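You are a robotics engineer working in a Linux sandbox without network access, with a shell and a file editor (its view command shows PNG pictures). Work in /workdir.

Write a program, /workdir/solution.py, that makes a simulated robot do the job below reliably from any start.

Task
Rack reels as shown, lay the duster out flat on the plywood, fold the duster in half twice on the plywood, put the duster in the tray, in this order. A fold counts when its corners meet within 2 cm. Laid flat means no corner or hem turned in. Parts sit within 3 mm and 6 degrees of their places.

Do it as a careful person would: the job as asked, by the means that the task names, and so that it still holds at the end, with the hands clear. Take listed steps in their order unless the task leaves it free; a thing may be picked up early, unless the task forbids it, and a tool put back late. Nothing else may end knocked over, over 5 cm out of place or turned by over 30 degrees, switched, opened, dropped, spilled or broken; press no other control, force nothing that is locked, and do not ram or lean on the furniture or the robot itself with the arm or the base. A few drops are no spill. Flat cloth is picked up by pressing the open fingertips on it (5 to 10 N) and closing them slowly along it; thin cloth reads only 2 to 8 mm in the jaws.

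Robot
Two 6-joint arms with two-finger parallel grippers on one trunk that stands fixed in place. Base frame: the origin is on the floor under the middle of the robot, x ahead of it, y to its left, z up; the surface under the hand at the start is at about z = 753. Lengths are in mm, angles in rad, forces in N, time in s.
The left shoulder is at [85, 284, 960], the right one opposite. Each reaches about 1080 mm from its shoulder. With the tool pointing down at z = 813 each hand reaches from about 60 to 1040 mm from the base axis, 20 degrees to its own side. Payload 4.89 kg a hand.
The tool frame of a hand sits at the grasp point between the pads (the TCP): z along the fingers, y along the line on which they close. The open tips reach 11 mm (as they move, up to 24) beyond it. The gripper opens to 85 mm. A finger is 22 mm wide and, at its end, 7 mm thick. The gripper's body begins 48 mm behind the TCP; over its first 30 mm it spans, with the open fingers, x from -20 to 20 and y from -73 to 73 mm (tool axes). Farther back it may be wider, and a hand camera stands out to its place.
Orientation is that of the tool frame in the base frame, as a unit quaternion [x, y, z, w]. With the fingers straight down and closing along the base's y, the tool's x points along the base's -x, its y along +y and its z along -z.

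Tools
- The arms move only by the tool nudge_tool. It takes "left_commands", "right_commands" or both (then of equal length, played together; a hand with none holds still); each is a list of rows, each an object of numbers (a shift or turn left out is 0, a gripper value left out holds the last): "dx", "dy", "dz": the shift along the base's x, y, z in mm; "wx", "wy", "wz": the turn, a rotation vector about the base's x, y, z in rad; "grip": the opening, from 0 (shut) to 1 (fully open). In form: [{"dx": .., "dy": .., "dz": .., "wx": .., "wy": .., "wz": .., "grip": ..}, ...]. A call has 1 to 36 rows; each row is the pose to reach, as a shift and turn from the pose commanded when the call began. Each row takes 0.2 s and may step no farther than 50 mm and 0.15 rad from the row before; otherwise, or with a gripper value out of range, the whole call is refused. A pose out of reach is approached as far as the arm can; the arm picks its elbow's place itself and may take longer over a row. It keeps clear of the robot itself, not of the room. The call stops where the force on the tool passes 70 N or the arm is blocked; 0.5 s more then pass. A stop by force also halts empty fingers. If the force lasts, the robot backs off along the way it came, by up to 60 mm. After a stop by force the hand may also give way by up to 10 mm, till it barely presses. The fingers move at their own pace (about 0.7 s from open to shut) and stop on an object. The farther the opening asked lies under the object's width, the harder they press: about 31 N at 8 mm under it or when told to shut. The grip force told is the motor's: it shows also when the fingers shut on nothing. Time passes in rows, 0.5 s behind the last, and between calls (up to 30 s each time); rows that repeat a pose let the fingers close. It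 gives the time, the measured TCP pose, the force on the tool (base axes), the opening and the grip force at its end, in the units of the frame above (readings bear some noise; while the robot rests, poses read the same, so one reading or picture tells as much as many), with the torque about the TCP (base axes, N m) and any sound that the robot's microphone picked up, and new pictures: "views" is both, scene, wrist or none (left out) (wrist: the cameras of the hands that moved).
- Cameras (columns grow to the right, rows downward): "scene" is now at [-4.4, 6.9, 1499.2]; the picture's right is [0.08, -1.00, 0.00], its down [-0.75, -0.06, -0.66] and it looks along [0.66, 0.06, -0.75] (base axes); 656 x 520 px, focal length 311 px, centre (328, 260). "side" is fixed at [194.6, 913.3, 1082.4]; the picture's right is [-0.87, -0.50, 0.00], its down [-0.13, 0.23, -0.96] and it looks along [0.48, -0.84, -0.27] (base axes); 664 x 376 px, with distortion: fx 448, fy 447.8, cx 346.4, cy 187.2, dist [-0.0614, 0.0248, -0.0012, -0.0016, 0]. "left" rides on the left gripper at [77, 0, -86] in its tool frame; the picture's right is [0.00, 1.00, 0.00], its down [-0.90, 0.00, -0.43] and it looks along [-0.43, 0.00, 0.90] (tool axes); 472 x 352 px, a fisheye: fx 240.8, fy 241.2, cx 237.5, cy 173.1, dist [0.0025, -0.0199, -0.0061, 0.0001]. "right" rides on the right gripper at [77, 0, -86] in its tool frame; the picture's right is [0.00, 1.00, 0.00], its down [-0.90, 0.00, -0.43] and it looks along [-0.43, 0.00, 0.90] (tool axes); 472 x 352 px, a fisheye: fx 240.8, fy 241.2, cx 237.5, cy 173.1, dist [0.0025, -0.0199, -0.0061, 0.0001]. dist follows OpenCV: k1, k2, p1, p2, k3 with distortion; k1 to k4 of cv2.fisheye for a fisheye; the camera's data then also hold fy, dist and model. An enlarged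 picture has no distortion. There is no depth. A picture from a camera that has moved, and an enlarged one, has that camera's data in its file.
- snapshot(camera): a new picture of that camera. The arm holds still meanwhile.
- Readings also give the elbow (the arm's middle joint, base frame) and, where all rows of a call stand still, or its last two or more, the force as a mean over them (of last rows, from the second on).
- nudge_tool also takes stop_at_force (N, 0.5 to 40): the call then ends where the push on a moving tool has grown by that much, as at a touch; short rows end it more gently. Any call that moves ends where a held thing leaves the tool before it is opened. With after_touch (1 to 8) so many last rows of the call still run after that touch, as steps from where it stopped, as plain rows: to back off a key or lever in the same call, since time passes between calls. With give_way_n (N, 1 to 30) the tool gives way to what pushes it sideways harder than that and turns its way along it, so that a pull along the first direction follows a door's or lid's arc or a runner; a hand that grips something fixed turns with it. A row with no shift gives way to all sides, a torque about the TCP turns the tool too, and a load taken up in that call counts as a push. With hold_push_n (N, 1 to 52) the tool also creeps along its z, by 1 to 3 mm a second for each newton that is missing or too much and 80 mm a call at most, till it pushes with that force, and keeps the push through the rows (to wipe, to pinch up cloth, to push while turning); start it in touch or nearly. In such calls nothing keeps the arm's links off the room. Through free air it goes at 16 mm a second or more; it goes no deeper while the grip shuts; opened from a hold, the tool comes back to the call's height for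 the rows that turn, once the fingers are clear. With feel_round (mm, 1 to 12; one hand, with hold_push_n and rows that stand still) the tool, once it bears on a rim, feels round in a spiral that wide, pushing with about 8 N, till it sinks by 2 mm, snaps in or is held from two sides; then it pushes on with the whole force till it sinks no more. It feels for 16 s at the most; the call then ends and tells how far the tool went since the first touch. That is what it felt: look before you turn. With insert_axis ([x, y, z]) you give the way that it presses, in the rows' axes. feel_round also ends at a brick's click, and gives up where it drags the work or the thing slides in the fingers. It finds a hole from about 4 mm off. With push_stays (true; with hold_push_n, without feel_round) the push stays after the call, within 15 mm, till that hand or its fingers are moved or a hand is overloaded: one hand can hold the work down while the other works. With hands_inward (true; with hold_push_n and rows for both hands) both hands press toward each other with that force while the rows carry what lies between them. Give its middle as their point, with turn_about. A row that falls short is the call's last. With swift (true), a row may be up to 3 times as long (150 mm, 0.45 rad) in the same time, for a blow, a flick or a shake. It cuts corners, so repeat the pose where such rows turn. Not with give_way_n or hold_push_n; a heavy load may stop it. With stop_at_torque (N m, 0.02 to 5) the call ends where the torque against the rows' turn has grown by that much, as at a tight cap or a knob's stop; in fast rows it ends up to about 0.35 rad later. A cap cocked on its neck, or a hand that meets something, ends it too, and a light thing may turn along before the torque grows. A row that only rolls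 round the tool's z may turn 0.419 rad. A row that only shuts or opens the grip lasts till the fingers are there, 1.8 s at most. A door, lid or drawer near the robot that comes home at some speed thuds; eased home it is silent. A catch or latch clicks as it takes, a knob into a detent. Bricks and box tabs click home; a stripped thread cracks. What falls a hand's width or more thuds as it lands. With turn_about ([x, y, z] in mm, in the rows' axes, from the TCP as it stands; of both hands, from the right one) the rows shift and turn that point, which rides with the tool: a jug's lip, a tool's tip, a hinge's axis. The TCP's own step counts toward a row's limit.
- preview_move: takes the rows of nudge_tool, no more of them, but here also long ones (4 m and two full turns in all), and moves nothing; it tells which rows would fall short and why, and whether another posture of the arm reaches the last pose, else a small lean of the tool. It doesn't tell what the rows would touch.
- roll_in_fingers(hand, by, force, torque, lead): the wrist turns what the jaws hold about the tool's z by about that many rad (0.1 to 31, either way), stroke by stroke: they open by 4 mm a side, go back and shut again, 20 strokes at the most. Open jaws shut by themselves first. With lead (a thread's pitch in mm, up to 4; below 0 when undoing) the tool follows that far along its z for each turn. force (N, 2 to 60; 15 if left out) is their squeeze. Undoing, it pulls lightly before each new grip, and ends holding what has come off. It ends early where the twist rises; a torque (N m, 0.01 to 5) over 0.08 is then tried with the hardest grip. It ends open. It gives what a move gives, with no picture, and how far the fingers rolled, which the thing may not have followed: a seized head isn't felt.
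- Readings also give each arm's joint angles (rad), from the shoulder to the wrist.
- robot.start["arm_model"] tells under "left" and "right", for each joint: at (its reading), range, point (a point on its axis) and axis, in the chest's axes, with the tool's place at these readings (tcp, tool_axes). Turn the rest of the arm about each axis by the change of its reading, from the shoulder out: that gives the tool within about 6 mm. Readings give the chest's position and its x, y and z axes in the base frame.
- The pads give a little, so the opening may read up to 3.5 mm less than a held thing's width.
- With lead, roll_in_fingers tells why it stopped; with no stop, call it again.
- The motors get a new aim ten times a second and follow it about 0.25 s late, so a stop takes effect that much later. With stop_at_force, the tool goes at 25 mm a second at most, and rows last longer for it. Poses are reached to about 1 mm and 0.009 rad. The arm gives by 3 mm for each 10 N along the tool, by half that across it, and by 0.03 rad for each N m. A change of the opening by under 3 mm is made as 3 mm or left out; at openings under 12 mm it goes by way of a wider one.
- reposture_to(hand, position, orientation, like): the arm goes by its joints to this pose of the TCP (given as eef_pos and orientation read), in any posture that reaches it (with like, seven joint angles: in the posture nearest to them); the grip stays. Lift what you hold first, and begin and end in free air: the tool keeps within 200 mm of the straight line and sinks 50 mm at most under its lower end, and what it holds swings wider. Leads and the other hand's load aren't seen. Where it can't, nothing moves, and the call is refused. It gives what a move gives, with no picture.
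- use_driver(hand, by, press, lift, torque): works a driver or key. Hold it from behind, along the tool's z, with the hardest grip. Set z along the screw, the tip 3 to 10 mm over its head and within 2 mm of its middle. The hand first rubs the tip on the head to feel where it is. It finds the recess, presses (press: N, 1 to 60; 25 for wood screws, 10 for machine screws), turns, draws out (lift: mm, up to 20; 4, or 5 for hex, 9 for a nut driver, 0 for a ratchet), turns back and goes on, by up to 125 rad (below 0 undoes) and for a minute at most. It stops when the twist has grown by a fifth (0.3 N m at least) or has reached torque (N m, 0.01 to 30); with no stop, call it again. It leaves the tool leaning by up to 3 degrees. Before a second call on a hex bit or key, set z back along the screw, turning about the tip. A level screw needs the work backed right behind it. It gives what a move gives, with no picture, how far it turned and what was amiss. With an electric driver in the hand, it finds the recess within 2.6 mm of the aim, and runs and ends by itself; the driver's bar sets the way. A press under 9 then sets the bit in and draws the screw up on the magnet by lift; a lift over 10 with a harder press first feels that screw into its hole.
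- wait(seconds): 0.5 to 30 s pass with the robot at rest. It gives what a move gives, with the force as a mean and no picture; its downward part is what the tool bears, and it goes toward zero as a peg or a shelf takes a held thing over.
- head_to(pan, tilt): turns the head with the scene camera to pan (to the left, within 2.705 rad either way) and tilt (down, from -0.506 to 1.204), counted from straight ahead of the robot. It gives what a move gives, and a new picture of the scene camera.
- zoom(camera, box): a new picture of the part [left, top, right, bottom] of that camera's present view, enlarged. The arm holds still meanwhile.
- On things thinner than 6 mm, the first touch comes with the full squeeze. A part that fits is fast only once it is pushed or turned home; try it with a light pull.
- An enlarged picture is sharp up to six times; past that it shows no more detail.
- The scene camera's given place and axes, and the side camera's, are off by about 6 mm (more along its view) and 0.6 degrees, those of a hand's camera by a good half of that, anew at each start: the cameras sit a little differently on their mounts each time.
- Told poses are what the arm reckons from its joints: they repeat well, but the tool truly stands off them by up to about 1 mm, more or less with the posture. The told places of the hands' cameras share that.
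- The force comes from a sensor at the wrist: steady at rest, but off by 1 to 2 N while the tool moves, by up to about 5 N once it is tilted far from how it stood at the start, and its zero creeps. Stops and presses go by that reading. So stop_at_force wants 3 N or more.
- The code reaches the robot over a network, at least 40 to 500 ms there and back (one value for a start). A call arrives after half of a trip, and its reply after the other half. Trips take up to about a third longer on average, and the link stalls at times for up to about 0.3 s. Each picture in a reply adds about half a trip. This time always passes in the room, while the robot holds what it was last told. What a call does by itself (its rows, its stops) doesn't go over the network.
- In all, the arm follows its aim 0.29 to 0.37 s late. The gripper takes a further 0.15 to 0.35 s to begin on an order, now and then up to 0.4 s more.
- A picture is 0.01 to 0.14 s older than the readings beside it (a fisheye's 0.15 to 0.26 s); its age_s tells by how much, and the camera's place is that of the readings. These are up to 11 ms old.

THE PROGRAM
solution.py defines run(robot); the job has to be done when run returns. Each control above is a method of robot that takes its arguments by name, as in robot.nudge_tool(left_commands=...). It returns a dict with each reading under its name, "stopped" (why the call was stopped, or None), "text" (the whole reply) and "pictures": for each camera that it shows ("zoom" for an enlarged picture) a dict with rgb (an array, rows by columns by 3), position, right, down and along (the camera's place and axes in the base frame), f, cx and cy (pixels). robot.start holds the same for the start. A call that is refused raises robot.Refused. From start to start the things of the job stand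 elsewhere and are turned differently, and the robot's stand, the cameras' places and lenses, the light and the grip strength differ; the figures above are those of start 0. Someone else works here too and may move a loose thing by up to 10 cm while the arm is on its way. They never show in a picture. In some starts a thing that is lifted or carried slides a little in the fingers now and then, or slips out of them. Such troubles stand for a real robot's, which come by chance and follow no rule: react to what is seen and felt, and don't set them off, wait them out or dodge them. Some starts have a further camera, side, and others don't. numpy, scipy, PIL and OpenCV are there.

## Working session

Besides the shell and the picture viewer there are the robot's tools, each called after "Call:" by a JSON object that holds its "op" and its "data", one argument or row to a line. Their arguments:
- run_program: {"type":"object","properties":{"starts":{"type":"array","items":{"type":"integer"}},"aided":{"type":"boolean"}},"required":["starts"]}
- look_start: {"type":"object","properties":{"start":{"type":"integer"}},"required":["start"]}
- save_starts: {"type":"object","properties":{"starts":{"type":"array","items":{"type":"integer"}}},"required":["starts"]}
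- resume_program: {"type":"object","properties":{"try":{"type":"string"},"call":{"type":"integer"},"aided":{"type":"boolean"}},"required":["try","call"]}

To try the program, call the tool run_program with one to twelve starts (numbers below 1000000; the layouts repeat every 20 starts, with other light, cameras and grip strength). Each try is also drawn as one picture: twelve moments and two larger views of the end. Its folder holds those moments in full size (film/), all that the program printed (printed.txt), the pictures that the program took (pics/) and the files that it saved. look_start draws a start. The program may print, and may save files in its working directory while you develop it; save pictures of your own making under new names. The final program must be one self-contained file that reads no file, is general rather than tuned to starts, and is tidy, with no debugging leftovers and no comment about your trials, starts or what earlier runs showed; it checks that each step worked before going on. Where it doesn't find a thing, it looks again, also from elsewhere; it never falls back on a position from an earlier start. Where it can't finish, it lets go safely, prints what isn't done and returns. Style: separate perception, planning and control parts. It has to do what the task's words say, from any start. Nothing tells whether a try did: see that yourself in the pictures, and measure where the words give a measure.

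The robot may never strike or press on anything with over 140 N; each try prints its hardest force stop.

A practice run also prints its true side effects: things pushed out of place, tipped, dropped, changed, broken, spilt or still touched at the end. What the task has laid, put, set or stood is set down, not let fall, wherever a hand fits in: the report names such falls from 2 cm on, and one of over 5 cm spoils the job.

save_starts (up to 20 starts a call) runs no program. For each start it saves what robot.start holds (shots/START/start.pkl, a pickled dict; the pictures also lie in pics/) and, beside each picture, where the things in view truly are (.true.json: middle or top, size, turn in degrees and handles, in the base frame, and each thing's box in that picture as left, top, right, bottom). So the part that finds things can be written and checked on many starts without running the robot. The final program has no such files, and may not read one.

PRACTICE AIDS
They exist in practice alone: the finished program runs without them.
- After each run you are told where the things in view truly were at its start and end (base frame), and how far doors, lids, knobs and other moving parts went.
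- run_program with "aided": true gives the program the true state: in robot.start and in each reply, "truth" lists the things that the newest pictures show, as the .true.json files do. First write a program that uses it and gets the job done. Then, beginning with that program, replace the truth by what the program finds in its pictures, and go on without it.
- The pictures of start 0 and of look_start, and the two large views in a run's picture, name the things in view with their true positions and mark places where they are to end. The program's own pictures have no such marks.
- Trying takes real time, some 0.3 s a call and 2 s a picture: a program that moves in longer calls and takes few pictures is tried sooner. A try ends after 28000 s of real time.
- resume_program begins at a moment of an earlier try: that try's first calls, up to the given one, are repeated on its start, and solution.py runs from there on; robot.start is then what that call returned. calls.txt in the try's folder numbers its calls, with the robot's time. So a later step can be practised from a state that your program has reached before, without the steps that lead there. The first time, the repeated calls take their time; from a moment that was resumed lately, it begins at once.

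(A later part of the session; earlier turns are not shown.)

View /workdir/dev/m0.png

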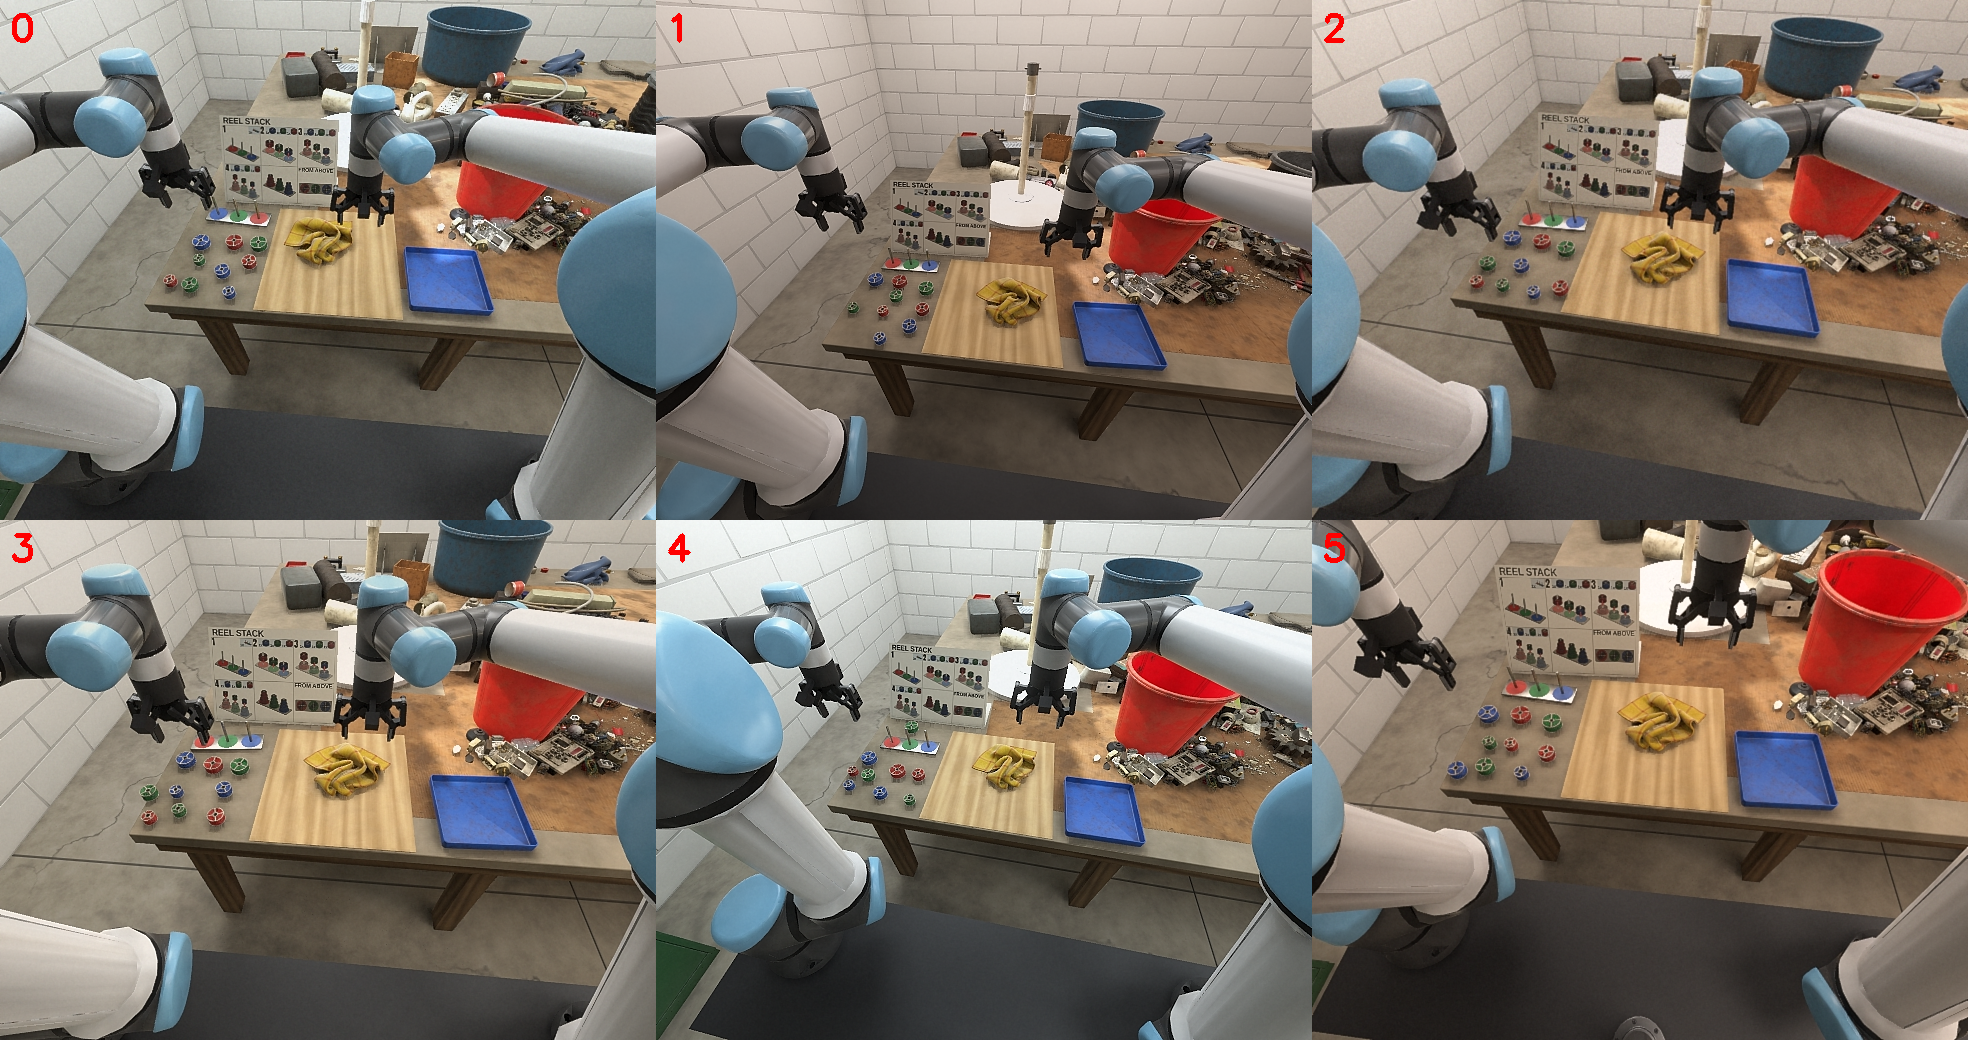

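View /workdir/dev/m6.png

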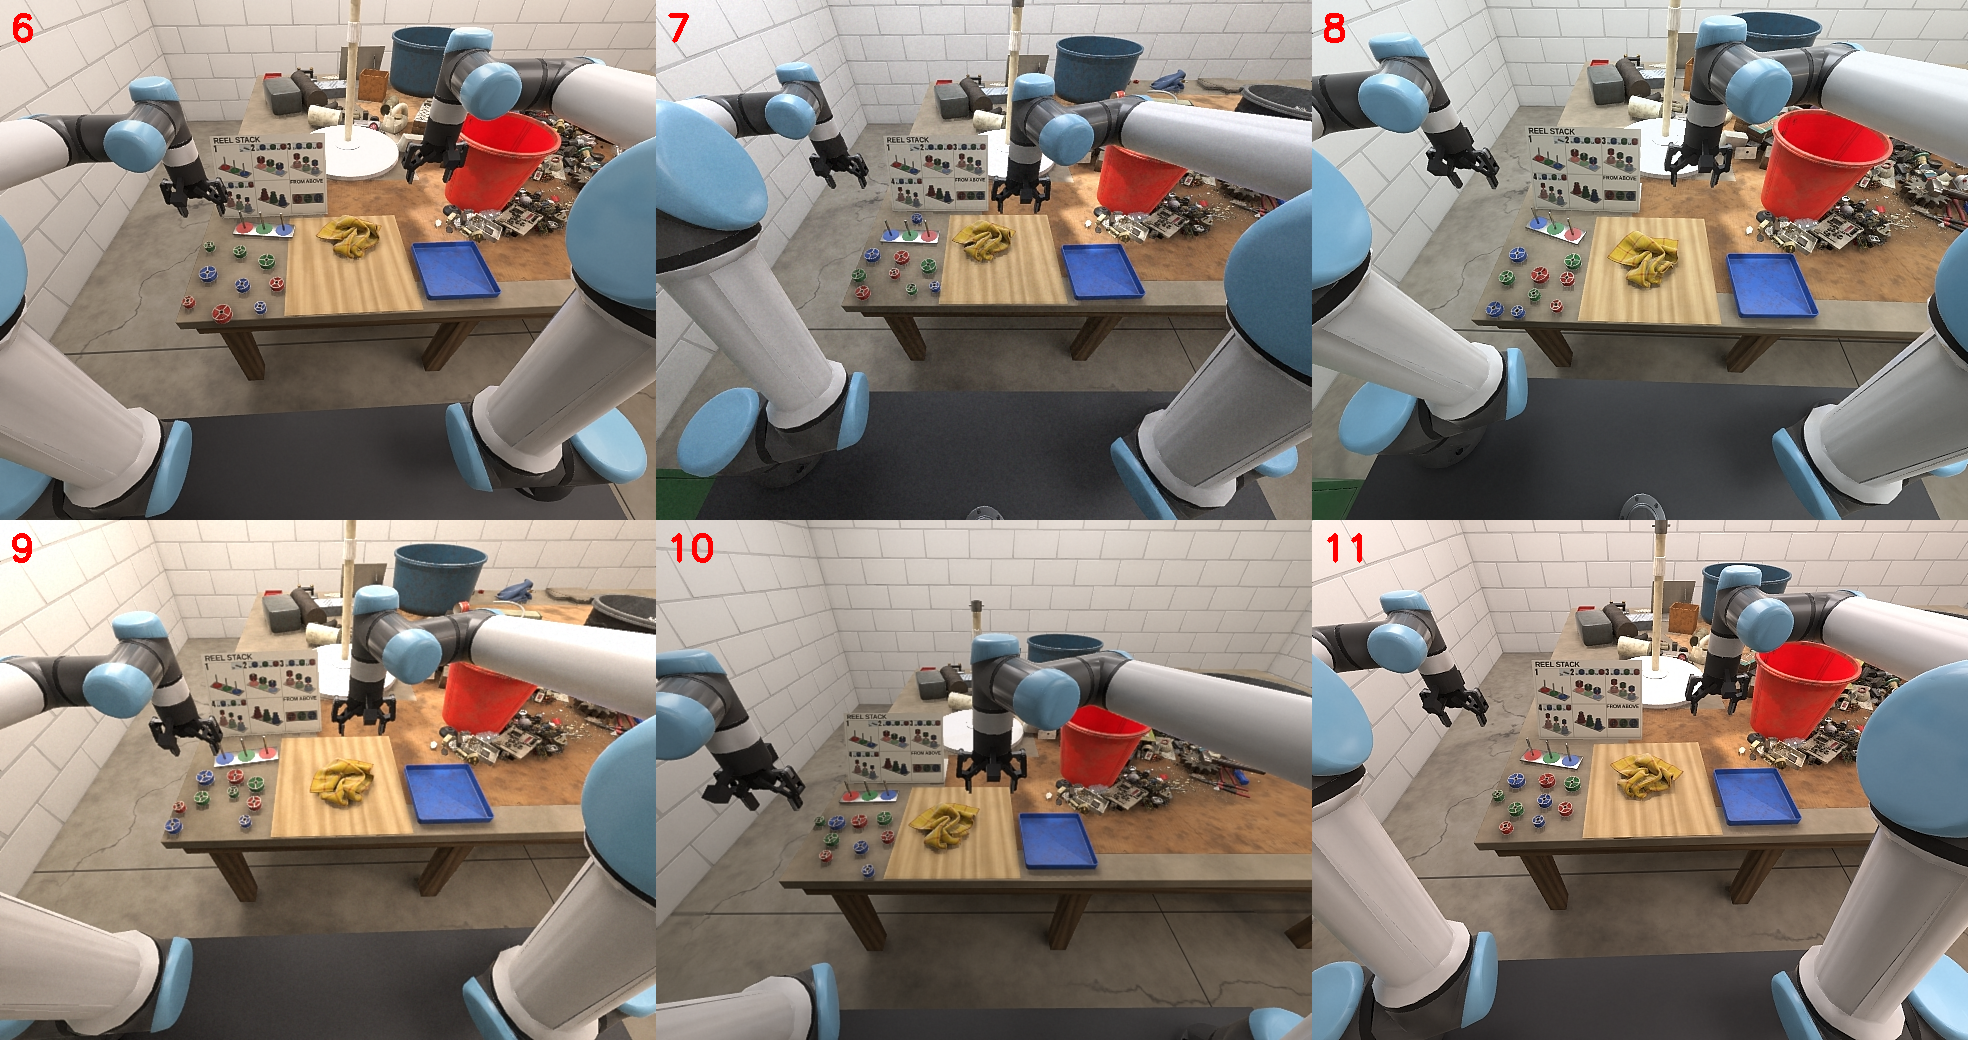

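```bash
cd /workdir; python3 -c "
import json,pickle,glob
for s in range(20):
    d=pickle.load(open(f'shots/{s}/start.pkl','rb'))
    T={}
    for f in glob.glob(f'shots/{s}/pics/*.true.json'):
        for t in json.load(open(f))['things']:
            T[t['name']+('_top' if 'top' in t else '')]=t
    print('==',s,list(d['pictures']),d['left_eef_pos'],d['right_eef_pos'],d['head pan, tilt'],d['chest position'])
    for k,t in T.items():
        if 'reel' in k and k!='reel rack':
            continue
        print('   ',k,{a:b for a,b in t.items() if a not in('name','box','corners','tilt')})
    print('    ',[(k[:-5],t['centre'][:2],t['size'][0]) for k,t in T.items() if 'reel' in k and k!='reel rack'])
"
```

```text
== 0 ['scene', 'right', 'left', 'side'] [522.4, 368.2, 1054.6] [559.7, -31.4, 996.4] [0.084, 0.853] [0.1, 0.0, 960.0]
    reel rack {'centre': [814.0, 392.0, 795.0], 'size': [230.0, 70.0, 90.0], 'yaw': 85.0, 'foot_top_z': [750.0, 840.0]}
    duster {'centre': [712.0, 77.0, 771.0], 'top_z': 807.0, 'own_corners': [[668.0, 107.0, 756.0], [689.0, 0.0, 756.0], [818.0, -20.0, 758.0], [689.0, 206.0, 757.0]], 'lies_open': 0.36}
    plywood_top {'top': [655.0, 40.0, 753.0], 'size': [416.0, 436.0], 'yaw': -90.0}
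    tray_top {'top': [578.0, -302.0, 754.0], 'size': [218.0, 218.0], 'yaw': -90.0}
    tray {'centre': [578.0, -302.0, 765.0], 'size': [226.0, 226.0, 30.0], 'yaw': -90.0, 'foot_top_z': [750.0, 780.0]}
     [('large red', [680.0, 369.0], 54.0), ('large green', [678.0, 286.0], 54.0), ('large blue', [671.0, 478.0], 54.0), ('medium red', [599.0, 299.0], 44.0), ('medium green', [498.0, 451.0], 44.0), ('medium blue', [556.0, 372.0], 44.0), ('small red', [507.0, 516.0], 34.0), ('small green', [595.0, 459.0], 34.0), ('small blue', [480.0, 329.0], 34.0)]
== 1 ['scene', 'right', 'left', 'side'] [540.0, 431.9, 1118.3] [582.8, -136.8, 1055.4] [0.119, 0.702] [-0.0, 0.1, 960.0]
    reel rack {'centre': [817.0, 403.0, 795.0], 'size': [230.0, 70.0, 90.0], 'yaw': -89.0, 'foot_top_z': [750.0, 840.0]}
    duster {'centre': [661.0, -16.0, 770.0], 'top_z': 806.0, 'own_corners': [[626.0, 27.0, 756.0], [612.0, -80.0, 756.0], [713.0, -141.0, 757.0], [686.0, 120.0, 757.0]], 'lies_open': 0.37}
    plywood_top {'top': [655.0, 40.0, 753.0], 'size': [416.0, 436.0], 'yaw': -90.0}
    tray_top {'top': [566.0, -339.0, 754.0], 'size': [218.0, 218.0], 'yaw': -87.0}
    tray {'centre': [566.0, -339.0, 765.0], 'size': [226.0, 226.0, 30.0], 'yaw': -87.0, 'foot_top_z': [750.0, 780.0]}
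    shard {'centre': [783.0, -366.0, 754.0], 'size': [42.0, 25.0, 8.0], 'yaw': 168.0, 'foot_top_z': [750.0, 758.0]}
     [('large red', [711.0, 413.0], 54.0), ('large green', [688.0, 304.0], 54.0), ('large blue', [711.0, 508.0], 54.0), ('medium red', [590.0, 290.0], 44.0), ('medium green', [637.0, 400.0], 44.0), ('medium blue', [518.0, 312.0], 44.0), ('small red', [567.0, 420.0], 34.0), ('small green', [568.0, 528.0], 34.0), ('small blue', [462.0, 388.0], 34.0)]
== 2 ['scene', 'right', 'left', 'side'] [474.7, 450.8, 1018.9] [560.9, -14.9, 1038.7] [0.166, 0.813] [0.3, -0.0, 959.9]
    reel rack {'centre': [839.0, 442.0, 795.0], 'size': [230.0, 70.0, 90.0], 'yaw': -86.0, 'foot_top_z': [750.0, 840.0]}
    duster {'centre': [719.0, 56.0, 771.0], 'top_z': 806.0, 'own_corners': [[683.0, 93.0, 756.0], [662.0, -6.0, 756.0], [779.0, -77.0, 757.0], [744.0, 188.0, 757.0]], 'lies_open': 0.37}
    plywood_top {'top': [705.0, 90.0, 753.0], 'size': [416.0, 436.0], 'yaw': -90.0}
    tray_top {'top': [628.0, -252.0, 754.0], 'size': [218.0, 218.0], 'yaw': -90.0}
    tray {'centre': [628.0, -252.0, 765.0], 'size': [226.0, 226.0, 30.0], 'yaw': -90.0, 'foot_top_z': [750.0, 780.0]}
     [('large red', [729.0, 441.0], 54.0), ('large green', [710.0, 355.0], 54.0), ('large blue', [729.0, 540.0], 54.0), ('medium red', [555.0, 321.0], 44.0), ('medium green', [610.0, 566.0], 44.0), ('medium blue', [619.0, 463.0], 44.0), ('small red', [537.0, 562.0], 34.0), ('small green', [538.0, 485.0], 34.0), ('small blue', [529.0, 390.0], 34.0)]
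== 3 ['scene', 'right', 'left', 'side'] [484.8, 345.3, 1046.9] [560.3, -29.0, 1017.1] [0.082, 0.846] [-0.1, -0.2, 959.8]
    reel rack {'centre': [793.0, 406.0, 795.0], 'size': [230.0, 70.0, 90.0], 'yaw': -85.0, 'foot_top_z': [750.0, 840.0]}
    duster {'centre': [689.0, 13.0, 770.0], 'top_z': 805.0, 'own_corners': [[655.0, 57.0, 756.0], [635.0, -48.0, 756.0], [733.0, -119.0, 757.0], [728.0, 149.0, 757.0]], 'lies_open': 0.37}
    plywood_top {'top': [655.0, 40.0, 753.0], 'size': [416.0, 436.0], 'yaw': -90.0}
    tray_top {'top': [569.0, -343.0, 754.0], 'size': [218.0, 218.0], 'yaw': -88.0}
    tray {'centre': [569.0, -343.0, 765.0], 'size': [226.0, 226.0, 30.0], 'yaw': -88.0, 'foot_top_z': [750.0, 780.0]}
     [('large red', [680.0, 416.0], 54.0), ('large green', [680.0, 336.0], 54.0), ('large blue', [694.0, 508.0], 54.0), ('medium red', [494.0, 351.0], 44.0), ('medium green', [560.0, 564.0], 44.0), ('medium blue', [588.0, 357.0], 44.0), ('small red', [476.0, 527.0], 34.0), ('small green', [506.0, 456.0], 34.0), ('small blue', [569.0, 488.0], 34.0)]
== 4 ['scene', 'right', 'left', 'side'] [541.1, 508.1, 1044.2] [559.8, -23.7, 1083.3] [0.175, 0.862] [0.1, -0.1, 960.2]
    reel rack {'centre': [755.0, 445.0, 795.0], 'size': [230.0, 70.0, 90.0], 'yaw': -90.0, 'foot_top_z': [750.0, 840.0]}
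    duster {'centre': [703.0, 48.0, 771.0], 'top_z': 805.0, 'own_corners': [[658.0, 71.0, 756.0], [674.0, -30.0, 756.0], [806.0, -53.0, 756.0], [679.0, 180.0, 757.0]], 'lies_open': 0.37}
    plywood_top {'top': [655.0, 90.0, 753.0], 'size': [416.0, 436.0], 'yaw': -90.0}
    tray_top {'top': [566.0, -268.0, 754.0], 'size': [218.0, 218.0], 'yaw': -90.0}
    tray {'centre': [566.0, -268.0, 765.0], 'size': [226.0, 226.0, 30.0], 'yaw': -90.0, 'foot_top_z': [750.0, 780.0]}
     [('large red', [606.0, 436.0], 54.0), ('large green', [855.0, 474.0], 54.0), ('large blue', [650.0, 568.0], 54.0), ('medium red', [604.0, 357.0], 44.0), ('medium green', [569.0, 532.0], 44.0), ('medium blue', [501.0, 456.0], 44.0), ('small red', [576.0, 594.0], 34.0), ('small green', [491.0, 350.0], 34.0), ('small blue', [513.0, 576.0], 34.0)]
== 5 ['scene', 'right', 'left', 'side'] [447.9, 465.5, 1048.9] [557.2, -60.7, 1101.0] [0.098, 0.993] [0.1, -0.0, 960.1]
    reel rack {'centre': [753.0, 402.0, 795.0], 'size': [230.0, 70.0, 90.0], 'yaw': -94.0, 'foot_top_z': [750.0, 840.0]}
    duster {'centre': [650.0, 16.0, 770.0], 'top_z': 806.0, 'own_corners': [[617.0, 61.0, 756.0], [594.0, -44.0, 756.0], [702.0, -116.0, 757.0], [686.0, 147.0, 758.0]], 'lies_open': 0.38}
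    plywood_top {'top': [605.0, 40.0, 753.0], 'size': [416.0, 436.0], 'yaw': -90.0}
    tray_top {'top': [522.0, -309.0, 754.0], 'size': [218.0, 218.0], 'yaw': -87.0}
    tray {'centre': [522.0, -309.0, 765.0], 'size': [226.0, 226.0, 30.0], 'yaw': -87.0, 'foot_top_z': [750.0, 780.0]}
     [('large red', [641.0, 426.0], 54.0), ('large green', [620.0, 327.0], 54.0), ('large blue', [634.0, 522.0], 54.0), ('medium red', [510.0, 314.0], 44.0), ('medium green', [451.0, 465.0], 44.0), ('medium blue', [433.0, 535.0], 44.0), ('small red', [530.0, 420.0], 34.0), ('small green', [530.0, 482.0], 34.0), ('small blue', [440.0, 363.0], 34.0)]
== 6 ['scene', 'right', 'left', 'side'] [587.9, 284.7, 1029.1] [614.5, -294.0, 1092.5] [-0.054, 0.862] [0.0, -0.0, 960.1]
    reel rack {'centre': [810.0, 194.0, 797.0], 'size': [230.0, 70.0, 90.0], 'yaw': -98.0, 'foot_top_z': [750.0, 843.0]}
    duster {'centre': [751.0, -142.0, 771.0], 'top_z': 814.0, 'own_corners': [[703.0, -99.0, 756.0], [703.0, -211.0, 756.0], [808.0, -257.0, 758.0], [763.0, -2.0, 762.0]], 'lies_open': 0.36}
    plywood_top {'top': [655.0, -110.0, 753.0], 'size': [416.0, 436.0], 'yaw': -90.0}
    tray_top {'top': [578.0, -452.0, 754.0], 'size': [218.0, 218.0], 'yaw': -90.0}
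    tray {'centre': [578.0, -452.0, 765.0], 'size': [226.0, 226.0, 30.0], 'yaw': -90.0, 'foot_top_z': [750.0, 780.0]}
    shard {'centre': [783.0, -516.0, 754.0], 'size': [42.0, 25.0, 8.0], 'yaw': 168.0, 'foot_top_z': [750.0, 758.0]}
     [('large red', [445.0, 281.0], 54.0), ('large green', [642.0, 168.0], 54.0), ('large blue', [598.0, 355.0], 54.0), ('medium red', [545.0, 127.0], 44.0), ('medium green', [692.0, 265.0], 44.0), ('medium blue', [545.0, 236.0], 44.0), ('small red', [490.0, 390.0], 34.0), ('small green', [724.0, 378.0], 34.0), ('small blue', [460.0, 171.0], 34.0)]
== 7 ['scene', 'right', 'left', 'side'] [683.4, 414.1, 1036.4] [553.1, -91.6, 1047.9] [0.003, 0.869] [0.1, -0.1, 960.0]
    reel rack {'centre': [743.0, 297.0, 795.0], 'size': [230.0, 70.0, 90.0], 'yaw': 88.0, 'foot_top_z': [750.0, 840.0]}
    duster {'centre': [711.0, -9.0, 771.0], 'top_z': 812.0, 'own_corners': [[673.0, 35.0, 756.0], [668.0, -77.0, 759.0], [769.0, -127.0, 757.0], [720.0, 129.0, 757.0]], 'lies_open': 0.36}
    plywood_top {'top': [655.0, -60.0, 753.0], 'size': [416.0, 436.0], 'yaw': -90.0}
    tray_top {'top': [563.0, -404.0, 754.0], 'size': [218.0, 218.0], 'yaw': -88.0}
    tray {'centre': [563.0, -404.0, 765.0], 'size': [226.0, 226.0, 30.0], 'yaw': -88.0, 'foot_top_z': [750.0, 780.0]}
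    leaflet {'centre': [997.0, 193.0, 883.0], 'size': [420.0, 193.0, 265.0], 'yaw': -90.0, 'foot_top_z': [750.0, 1015.0]}
     [('large red', [625.0, 305.0], 54.0), ('large green', [584.0, 200.0], 54.0), ('large blue', [636.0, 417.0], 54.0), ('medium red', [472.0, 404.0], 44.0), ('medium green', [543.0, 439.0], 44.0), ('medium blue', [841.0, 285.0], 44.0), ('small red', [550.0, 315.0], 34.0), ('small green', [485.0, 244.0], 34.0), ('small blue', [494.0, 167.0], 34.0)]
== 8 ['scene', 'right', 'left', 'side'] [562.8, 443.5, 1061.7] [550.4, -107.4, 1089.3] [0.037, 0.923] [0.1, 0.0, 959.9]
    reel rack {'centre': [699.0, 345.0, 795.0], 'size': [230.0, 70.0, 90.0], 'yaw': 69.0, 'foot_top_z': [750.0, 840.0]}
    duster {'centre': [558.0, -7.0, 771.0], 'top_z': 810.0, 'own_corners': [[507.0, 24.0, 756.0], [526.0, -88.0, 761.0], [656.0, -113.0, 757.0], [571.0, 138.0, 757.0]], 'lies_open': 0.38}
    plywood_top {'top': [555.0, -10.0, 753.0], 'size': [416.0, 436.0], 'yaw': -90.0}
    tray_top {'top': [471.0, -384.0, 754.0], 'size': [218.0, 218.0], 'yaw': -89.0}
    tray {'centre': [471.0, -384.0, 765.0], 'size': [226.0, 226.0, 30.0], 'yaw': -89.0, 'foot_top_z': [750.0, 780.0]}
     [('large red', [485.0, 346.0], 54.0), ('large green', [544.0, 249.0], 54.0), ('large blue', [568.0, 444.0], 54.0), ('medium red', [472.0, 254.0], 44.0), ('medium green', [472.0, 451.0], 44.0), ('medium blue', [360.0, 450.0], 44.0), ('small red', [375.0, 268.0], 34.0), ('small green', [412.0, 345.0], 34.0), ('small blue', [353.0, 378.0], 34.0)]
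== 9 ['scene', 'right', 'left', 'side'] [519.4, 298.4, 1021.0] [550.9, -102.2, 1047.7] [-0.031, 0.853] [-0.1, 0.0, 959.9]
    reel rack {'centre': [771.0, 270.0, 795.0], 'size': [230.0, 70.0, 90.0], 'yaw': 99.0, 'foot_top_z': [750.0, 840.0]}
    duster {'centre': [637.0, -82.0, 771.0], 'top_z': 811.0, 'own_corners': [[573.0, -51.0, 756.0], [613.0, -161.0, 756.0], [718.0, -189.0, 756.0], [599.0, 39.0, 756.0]], 'lies_open': 0.34}
    plywood_top {'top': [655.0, -60.0, 753.0], 'size': [416.0, 436.0], 'yaw': -90.0}
    tray_top {'top': [578.0, -402.0, 754.0], 'size': [218.0, 218.0], 'yaw': -90.0}
    tray {'centre': [578.0, -402.0, 765.0], 'size': [226.0, 226.0, 30.0], 'yaw': -90.0, 'foot_top_z': [750.0, 780.0]}
     [('large red', [666.0, 289.0], 54.0), ('large green', [630.0, 215.0], 54.0), ('large blue', [665.0, 391.0], 54.0), ('medium red', [551.0, 210.0], 44.0), ('medium green', [576.0, 380.0], 44.0), ('medium blue', [474.0, 438.0], 44.0), ('small red', [543.0, 441.0], 34.0), ('small green', [598.0, 285.0], 34.0), ('small blue', [485.0, 229.0], 34.0)]
== 10 ['scene', 'right', 'left', 'side'] [437.2, 435.9, 1106.2] [473.7, -21.8, 1123.4] [-0.009, 0.656] [0.1, -0.1, 960.1]
    reel rack {'centre': [863.0, 461.0, 795.0], 'size': [230.0, 70.0, 90.0], 'yaw': -88.0, 'foot_top_z': [750.0, 840.0]}
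    duster {'centre': [697.0, 126.0, 770.0], 'top_z': 806.0, 'own_corners': [[642.0, 155.0, 756.0], [659.0, 43.0, 756.0], [787.0, 7.0, 756.0], [703.0, 269.0, 757.0]], 'lies_open': 0.39}
    plywood_top {'top': [705.0, 90.0, 753.0], 'size': [416.0, 436.0], 'yaw': -90.0}
    tray_top {'top': [628.0, -252.0, 754.0], 'size': [218.0, 218.0], 'yaw': -90.0}
     [('large red', [715.0, 450.0], 54.0), ('large green', [730.0, 363.0], 54.0), ('large blue', [708.0, 530.0], 54.0), ('medium red', [640.0, 325.0], 44.0), ('medium green', [629.0, 515.0], 44.0), ('medium blue', [596.0, 403.0], 44.0), ('small red', [561.0, 504.0], 34.0), ('small green', [715.0, 596.0], 34.0), ('small blue', [506.0, 349.0], 34.0)]
== 11 ['scene', 'right', 'left', 'side'] [670.6, 442.0, 1042.1] [641.7, -210.4, 1084.4] [-0.035, 0.812] [0.0, 0.1, 960.1]
    reel rack {'centre': [840.0, 302.0, 795.0], 'size': [230.0, 70.0, 90.0], 'yaw': -104.0, 'foot_top_z': [750.0, 840.0]}
    duster {'centre': [727.0, -50.0, 770.0], 'top_z': 805.0, 'own_corners': [[702.0, 0.0, 756.0], [670.0, -106.0, 758.0], [752.0, -187.0, 759.0], [799.0, 80.0, 757.0]], 'lies_open': 0.39}
    plywood_top {'top': [705.0, -60.0, 753.0], 'size': [416.0, 436.0], 'yaw': -90.0}
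    tray_top {'top': [628.0, -402.0, 754.0], 'size': [218.0, 218.0], 'yaw': -90.0}
    tray {'centre': [628.0, -402.0, 765.0], 'size': [226.0, 226.0, 30.0], 'yaw': -90.0, 'foot_top_z': [750.0, 780.0]}
    shard {'centre': [858.0, -426.0, 757.0], 'size': [43.0, 21.0, 14.0], 'yaw': 147.0, 'foot_top_z': [750.0, 764.0]}
     [('large red', [716.0, 294.0], 54.0), ('large green', [698.0, 204.0], 54.0), ('large blue', [719.0, 400.0], 54.0), ('medium red', [588.0, 212.0], 44.0), ('medium green', [592.0, 369.0], 44.0), ('medium blue', [624.0, 284.0], 44.0), ('small red', [523.0, 380.0], 34.0), ('small green', [651.0, 442.0], 34.0), ('small blue', [543.0, 287.0], 34.0)]
== 12 ['scene', 'right', 'left', 'side'] [565.7, 278.9, 1048.1] [621.2, -209.4, 1022.7] [-0.126, 0.956] [-0.1, 0.3, 960.1]
    reel rack {'centre': [643.0, 253.0, 795.0], 'size': [230.0, 70.0, 90.0], 'yaw': -92.0, 'foot_top_z': [750.0, 840.0]}
    duster {'centre': [617.0, -72.0, 771.0], 'top_z': 807.0, 'own_corners': [[564.0, -53.0, 756.0], [607.0, -153.0, 758.0], [725.0, -149.0, 758.0], [580.0, 63.0, 757.0]], 'lies_open': 0.37}
    plywood_top {'top': [555.0, -110.0, 753.0], 'size': [416.0, 436.0], 'yaw': -90.0}
    tray_top {'top': [478.0, -452.0, 754.0], 'size': [218.0, 218.0], 'yaw': -90.0}
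    shard {'centre': [708.0, -476.0, 757.0], 'size': [43.0, 21.0, 14.0], 'yaw': 147.0, 'foot_top_z': [750.0, 764.0]}
    tray {'centre': [478.0, -452.0, 765.0], 'size': [226.0, 226.0, 30.0], 'yaw': -90.0, 'foot_top_z': [750.0, 780.0]}
    leaflet {'centre': [891.0, 137.0, 883.0], 'size': [420.0, 193.0, 265.0], 'yaw': -90.0, 'foot_top_z': [750.0, 1015.0]}
     [('large red', [551.0, 244.0], 54.0), ('large green', [559.0, 163.0], 54.0), ('large blue', [494.0, 352.0], 54.0), ('medium red', [492.0, 152.0], 44.0), ('medium green', [742.0, 199.0], 44.0), ('medium blue', [442.0, 248.0], 44.0), ('small red', [363.0, 376.0], 34.0), ('small green', [372.0, 192.0], 34.0), ('small blue', [379.0, 278.0], 34.0)]
== 13 ['scene', 'right', 'left', 'side'] [505.1, 381.5, 1046.4] [554.1, -85.4, 1045.7] [0.136, 0.794] [0.1, -0.2, 960.0]
    reel rack {'centre': [804.0, 438.0, 795.0], 'size': [230.0, 70.0, 90.0], 'yaw': -90.0, 'foot_top_z': [750.0, 840.0]}
    duster {'centre': [778.0, 54.0, 771.0], 'top_z': 805.0, 'own_corners': [[737.0, 102.0, 756.0], [729.0, -10.0, 756.0], [833.0, -74.0, 757.0], [814.0, 189.0, 757.0]], 'lies_open': 0.37}
    plywood_top {'top': [705.0, 90.0, 753.0], 'size': [416.0, 436.0], 'yaw': -90.0}
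    tray_top {'top': [624.0, -263.0, 754.0], 'size': [218.0, 218.0], 'yaw': -90.0}
    tray {'centre': [624.0, -263.0, 765.0], 'size': [226.0, 226.0, 30.0], 'yaw': -90.0, 'foot_top_z': [750.0, 780.0]}
     [('large red', [624.0, 399.0], 54.0), ('large green', [531.0, 352.0], 54.0), ('large blue', [712.0, 412.0], 54.0), ('medium red', [544.0, 585.0], 44.0), ('medium green', [551.0, 512.0], 44.0), ('medium blue', [884.0, 401.0], 44.0), ('small red', [693.0, 570.0], 34.0), ('small green', [556.0, 434.0], 34.0), ('small blue', [698.0, 322.0], 34.0)]
== 14 ['scene', 'right', 'left', 'side'] [472.7, 497.3, 1084.5] [560.1, -9.2, 1002.4] [0.101, 0.846] [0.1, -0.1, 960.1]
    reel rack {'centre': [826.0, 459.0, 795.0], 'size': [230.0, 70.0, 90.0], 'yaw': -100.0, 'foot_top_z': [750.0, 840.0]}
    duster {'centre': [667.0, 120.0, 771.0], 'top_z': 805.0, 'own_corners': [[623.0, 152.0, 756.0], [636.0, 44.0, 756.0], [753.0, 13.0, 757.0], [655.0, 258.0, 757.0]], 'lies_open': 0.36}
    plywood_top {'top': [655.0, 90.0, 753.0], 'size': [416.0, 436.0], 'yaw': -90.0}
    tray_top {'top': [567.0, -266.0, 754.0], 'size': [218.0, 218.0], 'yaw': -91.0}
    tray {'centre': [567.0, -266.0, 765.0], 'size': [226.0, 226.0, 30.0], 'yaw': -91.0, 'foot_top_z': [750.0, 780.0]}
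    shard {'centre': [808.0, -276.0, 757.0], 'size': [43.0, 21.0, 14.0], 'yaw': 147.0, 'foot_top_z': [750.0, 764.0]}
     [('large red', [666.0, 438.0], 54.0), ('large green', [698.0, 357.0], 54.0), ('large blue', [717.0, 519.0], 54.0), ('medium red', [575.0, 397.0], 44.0), ('medium green', [495.0, 509.0], 44.0), ('medium blue', [572.0, 506.0], 44.0), ('small red', [588.0, 582.0], 34.0), ('small green', [681.0, 604.0], 34.0), ('small blue', [483.0, 384.0], 34.0)]
== 15 ['scene', 'right', 'left', 'side'] [622.2, 491.6, 1033.9] [551.9, -96.3, 1084.7] [0.012, 0.81] [0.0, 0.0, 960.0]
    reel rack {'centre': [863.0, 323.0, 795.0], 'size': [230.0, 70.0, 90.0], 'yaw': 85.0, 'foot_top_z': [750.0, 840.0]}
    duster {'centre': [696.0, 4.0, 773.0], 'top_z': 810.0, 'own_corners': [[638.0, 37.0, 756.0], [669.0, -71.0, 756.0], [788.0, -90.0, 756.0], [646.0, 118.0, 756.0]], 'lies_open': 0.33}
    plywood_top {'top': [705.0, -10.0, 753.0], 'size': [416.0, 436.0], 'yaw': -90.0}
    tray_top {'top': [611.0, -356.0, 754.0], 'size': [218.0, 218.0], 'yaw': -89.0}
    tray {'centre': [611.0, -356.0, 765.0], 'size': [226.0, 226.0, 30.0], 'yaw': -89.0, 'foot_top_z': [750.0, 780.0]}
     [('large red', [685.0, 343.0], 54.0), ('large green', [757.0, 299.0], 54.0), ('large blue', [763.0, 394.0], 54.0), ('medium red', [589.0, 258.0], 44.0), ('medium green', [615.0, 425.0], 44.0), ('medium blue', [733.0, 484.0], 44.0), ('small red', [526.0, 468.0], 34.0), ('small green', [571.0, 358.0], 34.0), ('small blue', [517.0, 257.0], 34.0)]
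== 16 ['scene', 'right', 'left', 'side'] [565.7, 293.4, 1109.9] [527.2, -189.7, 1074.3] [-0.113, 0.904] [0.1, -0.0, 959.9]
    reel rack {'centre': [694.0, 244.0, 795.0], 'size': [230.0, 70.0, 90.0], 'yaw': -91.0, 'foot_top_z': [750.0, 840.0]}
    duster {'centre': [624.0, -72.0, 771.0], 'top_z': 809.0, 'own_corners': [[602.0, -22.0, 756.0], [556.0, -119.0, 756.0], [641.0, -203.0, 757.0], [672.0, 53.0, 757.0]], 'lies_open': 0.35}
    plywood_top {'top': [605.0, -110.0, 753.0], 'size': [416.0, 436.0], 'yaw': -90.0}
    tray_top {'top': [528.0, -452.0, 754.0], 'size': [218.0, 218.0], 'yaw': -90.0}
    tray {'centre': [528.0, -452.0, 765.0], 'size': [226.0, 226.0, 30.0], 'yaw': -90.0, 'foot_top_z': [750.0, 780.0]}
     [('large red', [576.0, 286.0], 54.0), ('large green', [555.0, 159.0], 54.0), ('large blue', [593.0, 368.0], 54.0), ('medium red', [467.0, 299.0], 44.0), ('medium green', [797.0, 331.0], 44.0), ('medium blue', [788.0, 199.0], 44.0), ('small red', [519.0, 387.0], 34.0), ('small green', [427.0, 237.0], 34.0), ('small blue', [445.0, 144.0], 34.0)]
== 17 ['scene', 'right', 'left', 'side'] [650.4, 427.1, 1096.3] [593.0, -173.2, 1033.2] [-0.077, 0.84] [-0.1, 0.1, 960.0]
    reel rack {'centre': [837.0, 322.0, 795.0], 'size': [230.0, 70.0, 90.0], 'yaw': 109.0, 'foot_top_z': [750.0, 840.0]}
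    duster {'centre': [682.0, -31.0, 770.0], 'top_z': 809.0, 'own_corners': [[636.0, 3.0, 756.0], [642.0, -105.0, 756.0], [764.0, -141.0, 758.0], [687.0, 111.0, 757.0]], 'lies_open': 0.37}
    plywood_top {'top': [705.0, -60.0, 753.0], 'size': [416.0, 436.0], 'yaw': -90.0}
    tray_top {'top': [616.0, -411.0, 754.0], 'size': [218.0, 218.0], 'yaw': -92.0}
    tray {'centre': [616.0, -411.0, 765.0], 'size': [226.0, 226.0, 30.0], 'yaw': -92.0, 'foot_top_z': [750.0, 780.0]}
     [('large red', [720.0, 301.0], 54.0), ('large green', [508.0, 197.0], 54.0), ('large blue', [708.0, 380.0], 54.0), ('medium red', [610.0, 301.0], 44.0), ('medium green', [564.0, 420.0], 44.0), ('medium blue', [646.0, 226.0], 44.0), ('small red', [533.0, 307.0], 34.0), ('small green', [635.0, 410.0], 34.0), ('small blue', [584.0, 168.0], 34.0)]
== 18 ['scene', 'right', 'left', 'side'] [657.7, 408.3, 1096.6] [630.2, -241.3, 1084.9] [-0.007, 0.874] [-0.2, -0.1, 959.9]
    reel rack {'centre': [784.0, 310.0, 795.0], 'size': [230.0, 70.0, 90.0], 'yaw': -97.0, 'foot_top_z': [750.0, 840.0]}
    duster {'centre': [651.0, -37.0, 771.0], 'top_z': 805.0, 'own_corners': [[628.0, 6.0, 756.0], [593.0, -92.0, 756.0], [674.0, -173.0, 756.0], [709.0, 91.0, 757.0]], 'lies_open': 0.37}
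    plywood_top {'top': [605.0, -60.0, 753.0], 'size': [416.0, 436.0], 'yaw': -90.0}
    tray_top {'top': [528.0, -402.0, 754.0], 'size': [218.0, 218.0], 'yaw': -90.0}
    tray {'centre': [528.0, -402.0, 765.0], 'size': [226.0, 226.0, 30.0], 'yaw': -90.0, 'foot_top_z': [750.0, 780.0]}
    shard {'centre': [733.0, -466.0, 754.0], 'size': [42.0, 25.0, 8.0], 'yaw': 168.0, 'foot_top_z': [750.0, 758.0]}
     [('large red', [597.0, 285.0], 54.0), ('large green', [684.0, 222.0], 54.0), ('large blue', [682.0, 379.0], 54.0), ('medium red', [515.0, 208.0], 44.0), ('medium green', [573.0, 384.0], 44.0), ('medium blue', [499.0, 295.0], 44.0), ('small red', [461.0, 414.0], 34.0), ('small green', [431.0, 301.0], 34.0), ('small blue', [429.0, 217.0], 34.0)]
== 19 ['scene', 'right', 'left', 'side'] [504.2, 338.0, 1083.6] [548.7, -114.5, 1027.8] [0.065, 0.86] [0.1, 0.0, 960.0]
    reel rack {'centre': [755.0, 395.0, 795.0], 'size': [230.0, 70.0, 90.0], 'yaw': -90.0, 'foot_top_z': [750.0, 840.0]}
    duster {'centre': [719.0, 60.0, 773.0], 'top_z': 812.0, 'own_corners': [[660.0, 93.0, 756.0], [690.0, -15.0, 756.0], [820.0, -32.0, 758.0], [664.0, 177.0, 756.0]], 'lies_open': 0.33}
    plywood_top {'top': [655.0, 40.0, 753.0], 'size': [416.0, 436.0], 'yaw': -90.0}
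    tray_top {'top': [561.0, -308.0, 754.0], 'size': [218.0, 218.0], 'yaw': -89.0}
    tray {'centre': [561.0, -308.0, 765.0], 'size': [226.0, 226.0, 30.0], 'yaw': -89.0, 'foot_top_z': [750.0, 780.0]}
    shard {'centre': [783.0, -366.0, 754.0], 'size': [42.0, 25.0, 8.0], 'yaw': 168.0, 'foot_top_z': [750.0, 758.0]}
     [('large red', [841.0, 418.0], 54.0), ('large green', [611.0, 336.0], 54.0), ('large blue', [563.0, 465.0], 54.0), ('medium red', [481.0, 275.0], 44.0), ('medium green', [462.0, 403.0], 44.0), ('medium blue', [647.0, 455.0], 44.0), ('small red', [707.0, 546.0], 34.0), ('small green', [488.0, 339.0], 34.0), ('small blue', [458.0, 519.0], 34.0)]
```

```bash
cd /workdir; cat > solution.py <<'EOF'
import numpy as np, time
def run(robot):
    r=robot.zoom(camera='scene', box=[210,105,350,215])
    print(r['text']); print({k:(v.shape if hasattr(v,'shape') and v.ndim>1 else v) for k,v in r['pictures']['zoom'].items()})
    r=robot.zoom(camera='scene', box=[150,190,290,310])
    r=robot.zoom(camera='scene', box=[270,200,370,280])
    r=robot.zoom(camera='left', box=[170,60,350,230])
    print({k:(v.shape if hasattr(v,'shape') and v.ndim>1 else v) for k,v in r['pictures']['zoom'].items()})
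    r=robot.zoom(camera='left', box=[190,210,310,300])
    r=robot.zoom(camera='side', box=[60,90,300,280])
    r=robot.zoom(camera='side', box=[180,210,400,345])
    rows=[dict(dx=180*k/6,dy=100*k/6,dz=-60*k/6) for k in range(1,7)]
    r=robot.nudge_tool(right_commands=rows,views='wrist')
    print(r['text']); print(r.keys()); print(r.get('truth'))
    r=robot.zoom(camera='right', box=[110,20,370,240])
EOF
```

```text
(no output)
```

Call:
{"op": "run_program", "data": {
  "starts": [0],
  "aided": true
}}

```text
start 0: the program ran to its end; ended at 3 s after 9 calls; force stops 0; side effects: none; picture: runs/002_start0/film.png
truly, at the start (base frame, mm): reel rack middle [814.0, 392.0, 795.0], turned 85.0 degrees; large red reel middle [680.0, 369.0, 762.0], turned -77.0 degrees; large green reel middle [678.0, 286.0, 762.0], turned -169.0 degrees; large blue reel middle [671.0, 478.0, 762.0], turned -104.0 degrees; medium red reel middle [599.0, 299.0, 762.0], turned -101.0 degrees; medium green reel middle [498.0, 451.0, 762.0], turned -20.0 degrees; medium blue reel middle [556.0, 372.0, 762.0], turned 31.0 degrees; small red reel middle [507.0, 516.0, 762.0], turned 79.0 degrees; small green reel middle [595.0, 459.0, 762.0], turned 118.0 degrees; small blue reel middle [480.0, 329.0, 762.0], turned -114.0 degrees; duster middle [712.0, 77.0, 771.0], its own corners [[668.0, 107.0, 756.0], [689.0, 0.0, 756.0], [818.0, -20.0, 758.0], [689.0, 206.0, 757.0]], 36% lying open; plywood top [655.0, 40.0, 753.0], turned -90.0 degrees; tray top [578.0, -302.0, 754.0], turned -90.0 degrees; tray middle [578.0, -302.0, 765.0], turned -90.0 degrees
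truly, at the end (base frame, mm): reel rack middle [814.0, 392.0, 795.0], turned 85.0 degrees; large red reel middle [680.0, 369.0, 762.0], turned -77.0 degrees; large green reel middle [678.0, 286.0, 762.0], turned -169.0 degrees; large blue reel middle [671.0, 478.0, 762.0], turned -104.0 degrees; medium red reel middle [599.0, 299.0, 762.0], turned -101.0 degrees; medium green reel middle [498.0, 451.0, 762.0], turned -20.0 degrees; medium blue reel middle [556.0, 372.0, 762.0], turned 31.0 degrees; small red reel middle [507.0, 516.0, 762.0], turned 79.0 degrees; small green reel middle [595.0, 459.0, 762.0], turned 118.0 degrees; small blue reel middle [480.0, 329.0, 762.0], turned -114.0 degrees; duster middle [712.0, 77.0, 771.0], its own corners [[668.0, 107.0, 756.0], [689.0, 0.0, 756.0], [818.0, -20.0, 758.0], [689.0, 206.0, 757.0]], 36% lying open; plywood top [655.0, 40.0, 753.0], turned -90.0 degrees; tray top [578.0, -302.0, 754.0], turned -90.0 degrees; leaflet middle [992.0, 256.0, 883.0], turned -90.0 degrees; shard middle [808.0, -326.0, 757.0], turned 147.0 degrees; tray middle [578.0, -302.0, 765.0], turned -90.0 degrees
 'right_joint angles', 'right_elbow', "right joints allow a turn about the tool's z of", 'chest position', 'chest axes', 'head pan, tilt', 'truth', 'pictures'])
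[{'name': 'reel rack', 'centre': [814.0, 392.0, 795.0], 'size': [230.0, 70.0, 90.0], 'yaw': 85.0, 'tilt': 0, 'foot_top_z': [750.0, 840.0]}, {'name': 'large red reel', 'centre': [680.0, 369.0, 762.0], 'size': [54.0, 54.0, 24.0], 'yaw': -77.0, 'tilt': 0, 'foot_top_z': [750.0, 774.0]}, {'name': 'large green reel', 'centre': [678.0, 286.0, 762.0], 'size': [54.0, 54.0, 24.0], 'yaw': -169.0, 'tilt': 0, 'foot_top_z': [750.0, 774.0]}, {'name': 'large blue reel', 'centre': [671.0, 478.0, 762.0], 'size': [54.0, 54.0, 24.0], 'yaw': -104.0, 'tilt': 0, 'foot_top_z': [750.0, 774.0]}, {'name': 'medium red reel', 'centre': [599.0, 299.0, 762.0], 'size': [44.0, 44.0, 24.0], 'yaw': -101.0, 'tilt': 0, 'foot_top_z': [750.0, 774.0]}, {'name': 'medium green reel', 'centre': [498.0, 451.0, 762.0], 'size': [44.0, 44.0, 24.0], 'yaw': -20.0, 'tilt': 0, 'foot_top_z': [750.0, 774.0]}, {'name': 'medium blue reel', 'centre': [556.0, 372.0, 762.0], 'size': [44.0, 44.0, 24.0], 'yaw': 31.0, 'tilt': 0, 'foot_top_z': [750.0, 774.0]}, {'name': 'small red reel', 'centre': [507.0, 516.0, 762.0], 'size': [34.0, 34.0, 24.0], 'yaw': 79.0, 'tilt': 0, 'foot_top_z': [750.0, 774.0]}, {'name': 'small green reel', 'centre': [595.0, 459.0, 762.0], 'size': [34.0, 34.0, 24.0], 'yaw': 118.0, 'tilt': 0, 'foot_top_z': [750.0, 774.0]}, {'name': 'small blue reel', 'centre': [480.0, 329.0, 762.0], 'size': [34.0, 34.0, 24.0], 'yaw': -114.0, 'tilt': 0, 'foot_top_z': [750.0, 774.0]}, {'name': 'duster', 'centre': [712.0, 77.0, 771.0], 'corners': [[818.0, -20.0, 758.0], [787.0, 176.0, 771.0], [689.0, 206.0, 757.0], [629.0, 36.0, 761.0]], 'top_z': 807.0, 'own_corners': [[668.0, 107.0, 756.0], [689.0, 0.0, 756.0], [818.0, -20.0, 758.0], [689.0, 206.0, 757.0]], 'lies_open': 0.36}, {'name': 'plywood', 'top': [655.0, 40.0, 753.0], 'size':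 [416.0, 436.0], 'yaw': -90.0}, {'name': 'tray', 'top': [578.0, -302.0, 754.0], 'size': [218.0, 218.0], 'yaw': -90.0}, {'name': 'leaflet', 'centre': [992.0, 256.0, 883.0], 'size': [420.0, 193.0, 265.0], 'yaw': -90.0, 'tilt': 0, 'foot_top_z': [750.0, 1015.0]}, {'name': 'shard', 'centre': [808.0, -326.0, 757.0], 'size': [43.0, 21.0, 14.0], 'yaw': 147.0, 'tilt': 180, 'foot_top_z': [750.0, 764.0]}, {'name': 'tray', 'centre': [578.0, -302.0, 765.0], 'size': [226.0, 226.0, 30.0], 'yaw': -90.0, 'tilt': 0, 'foot_top_z': [750.0, 780.0]}]
```

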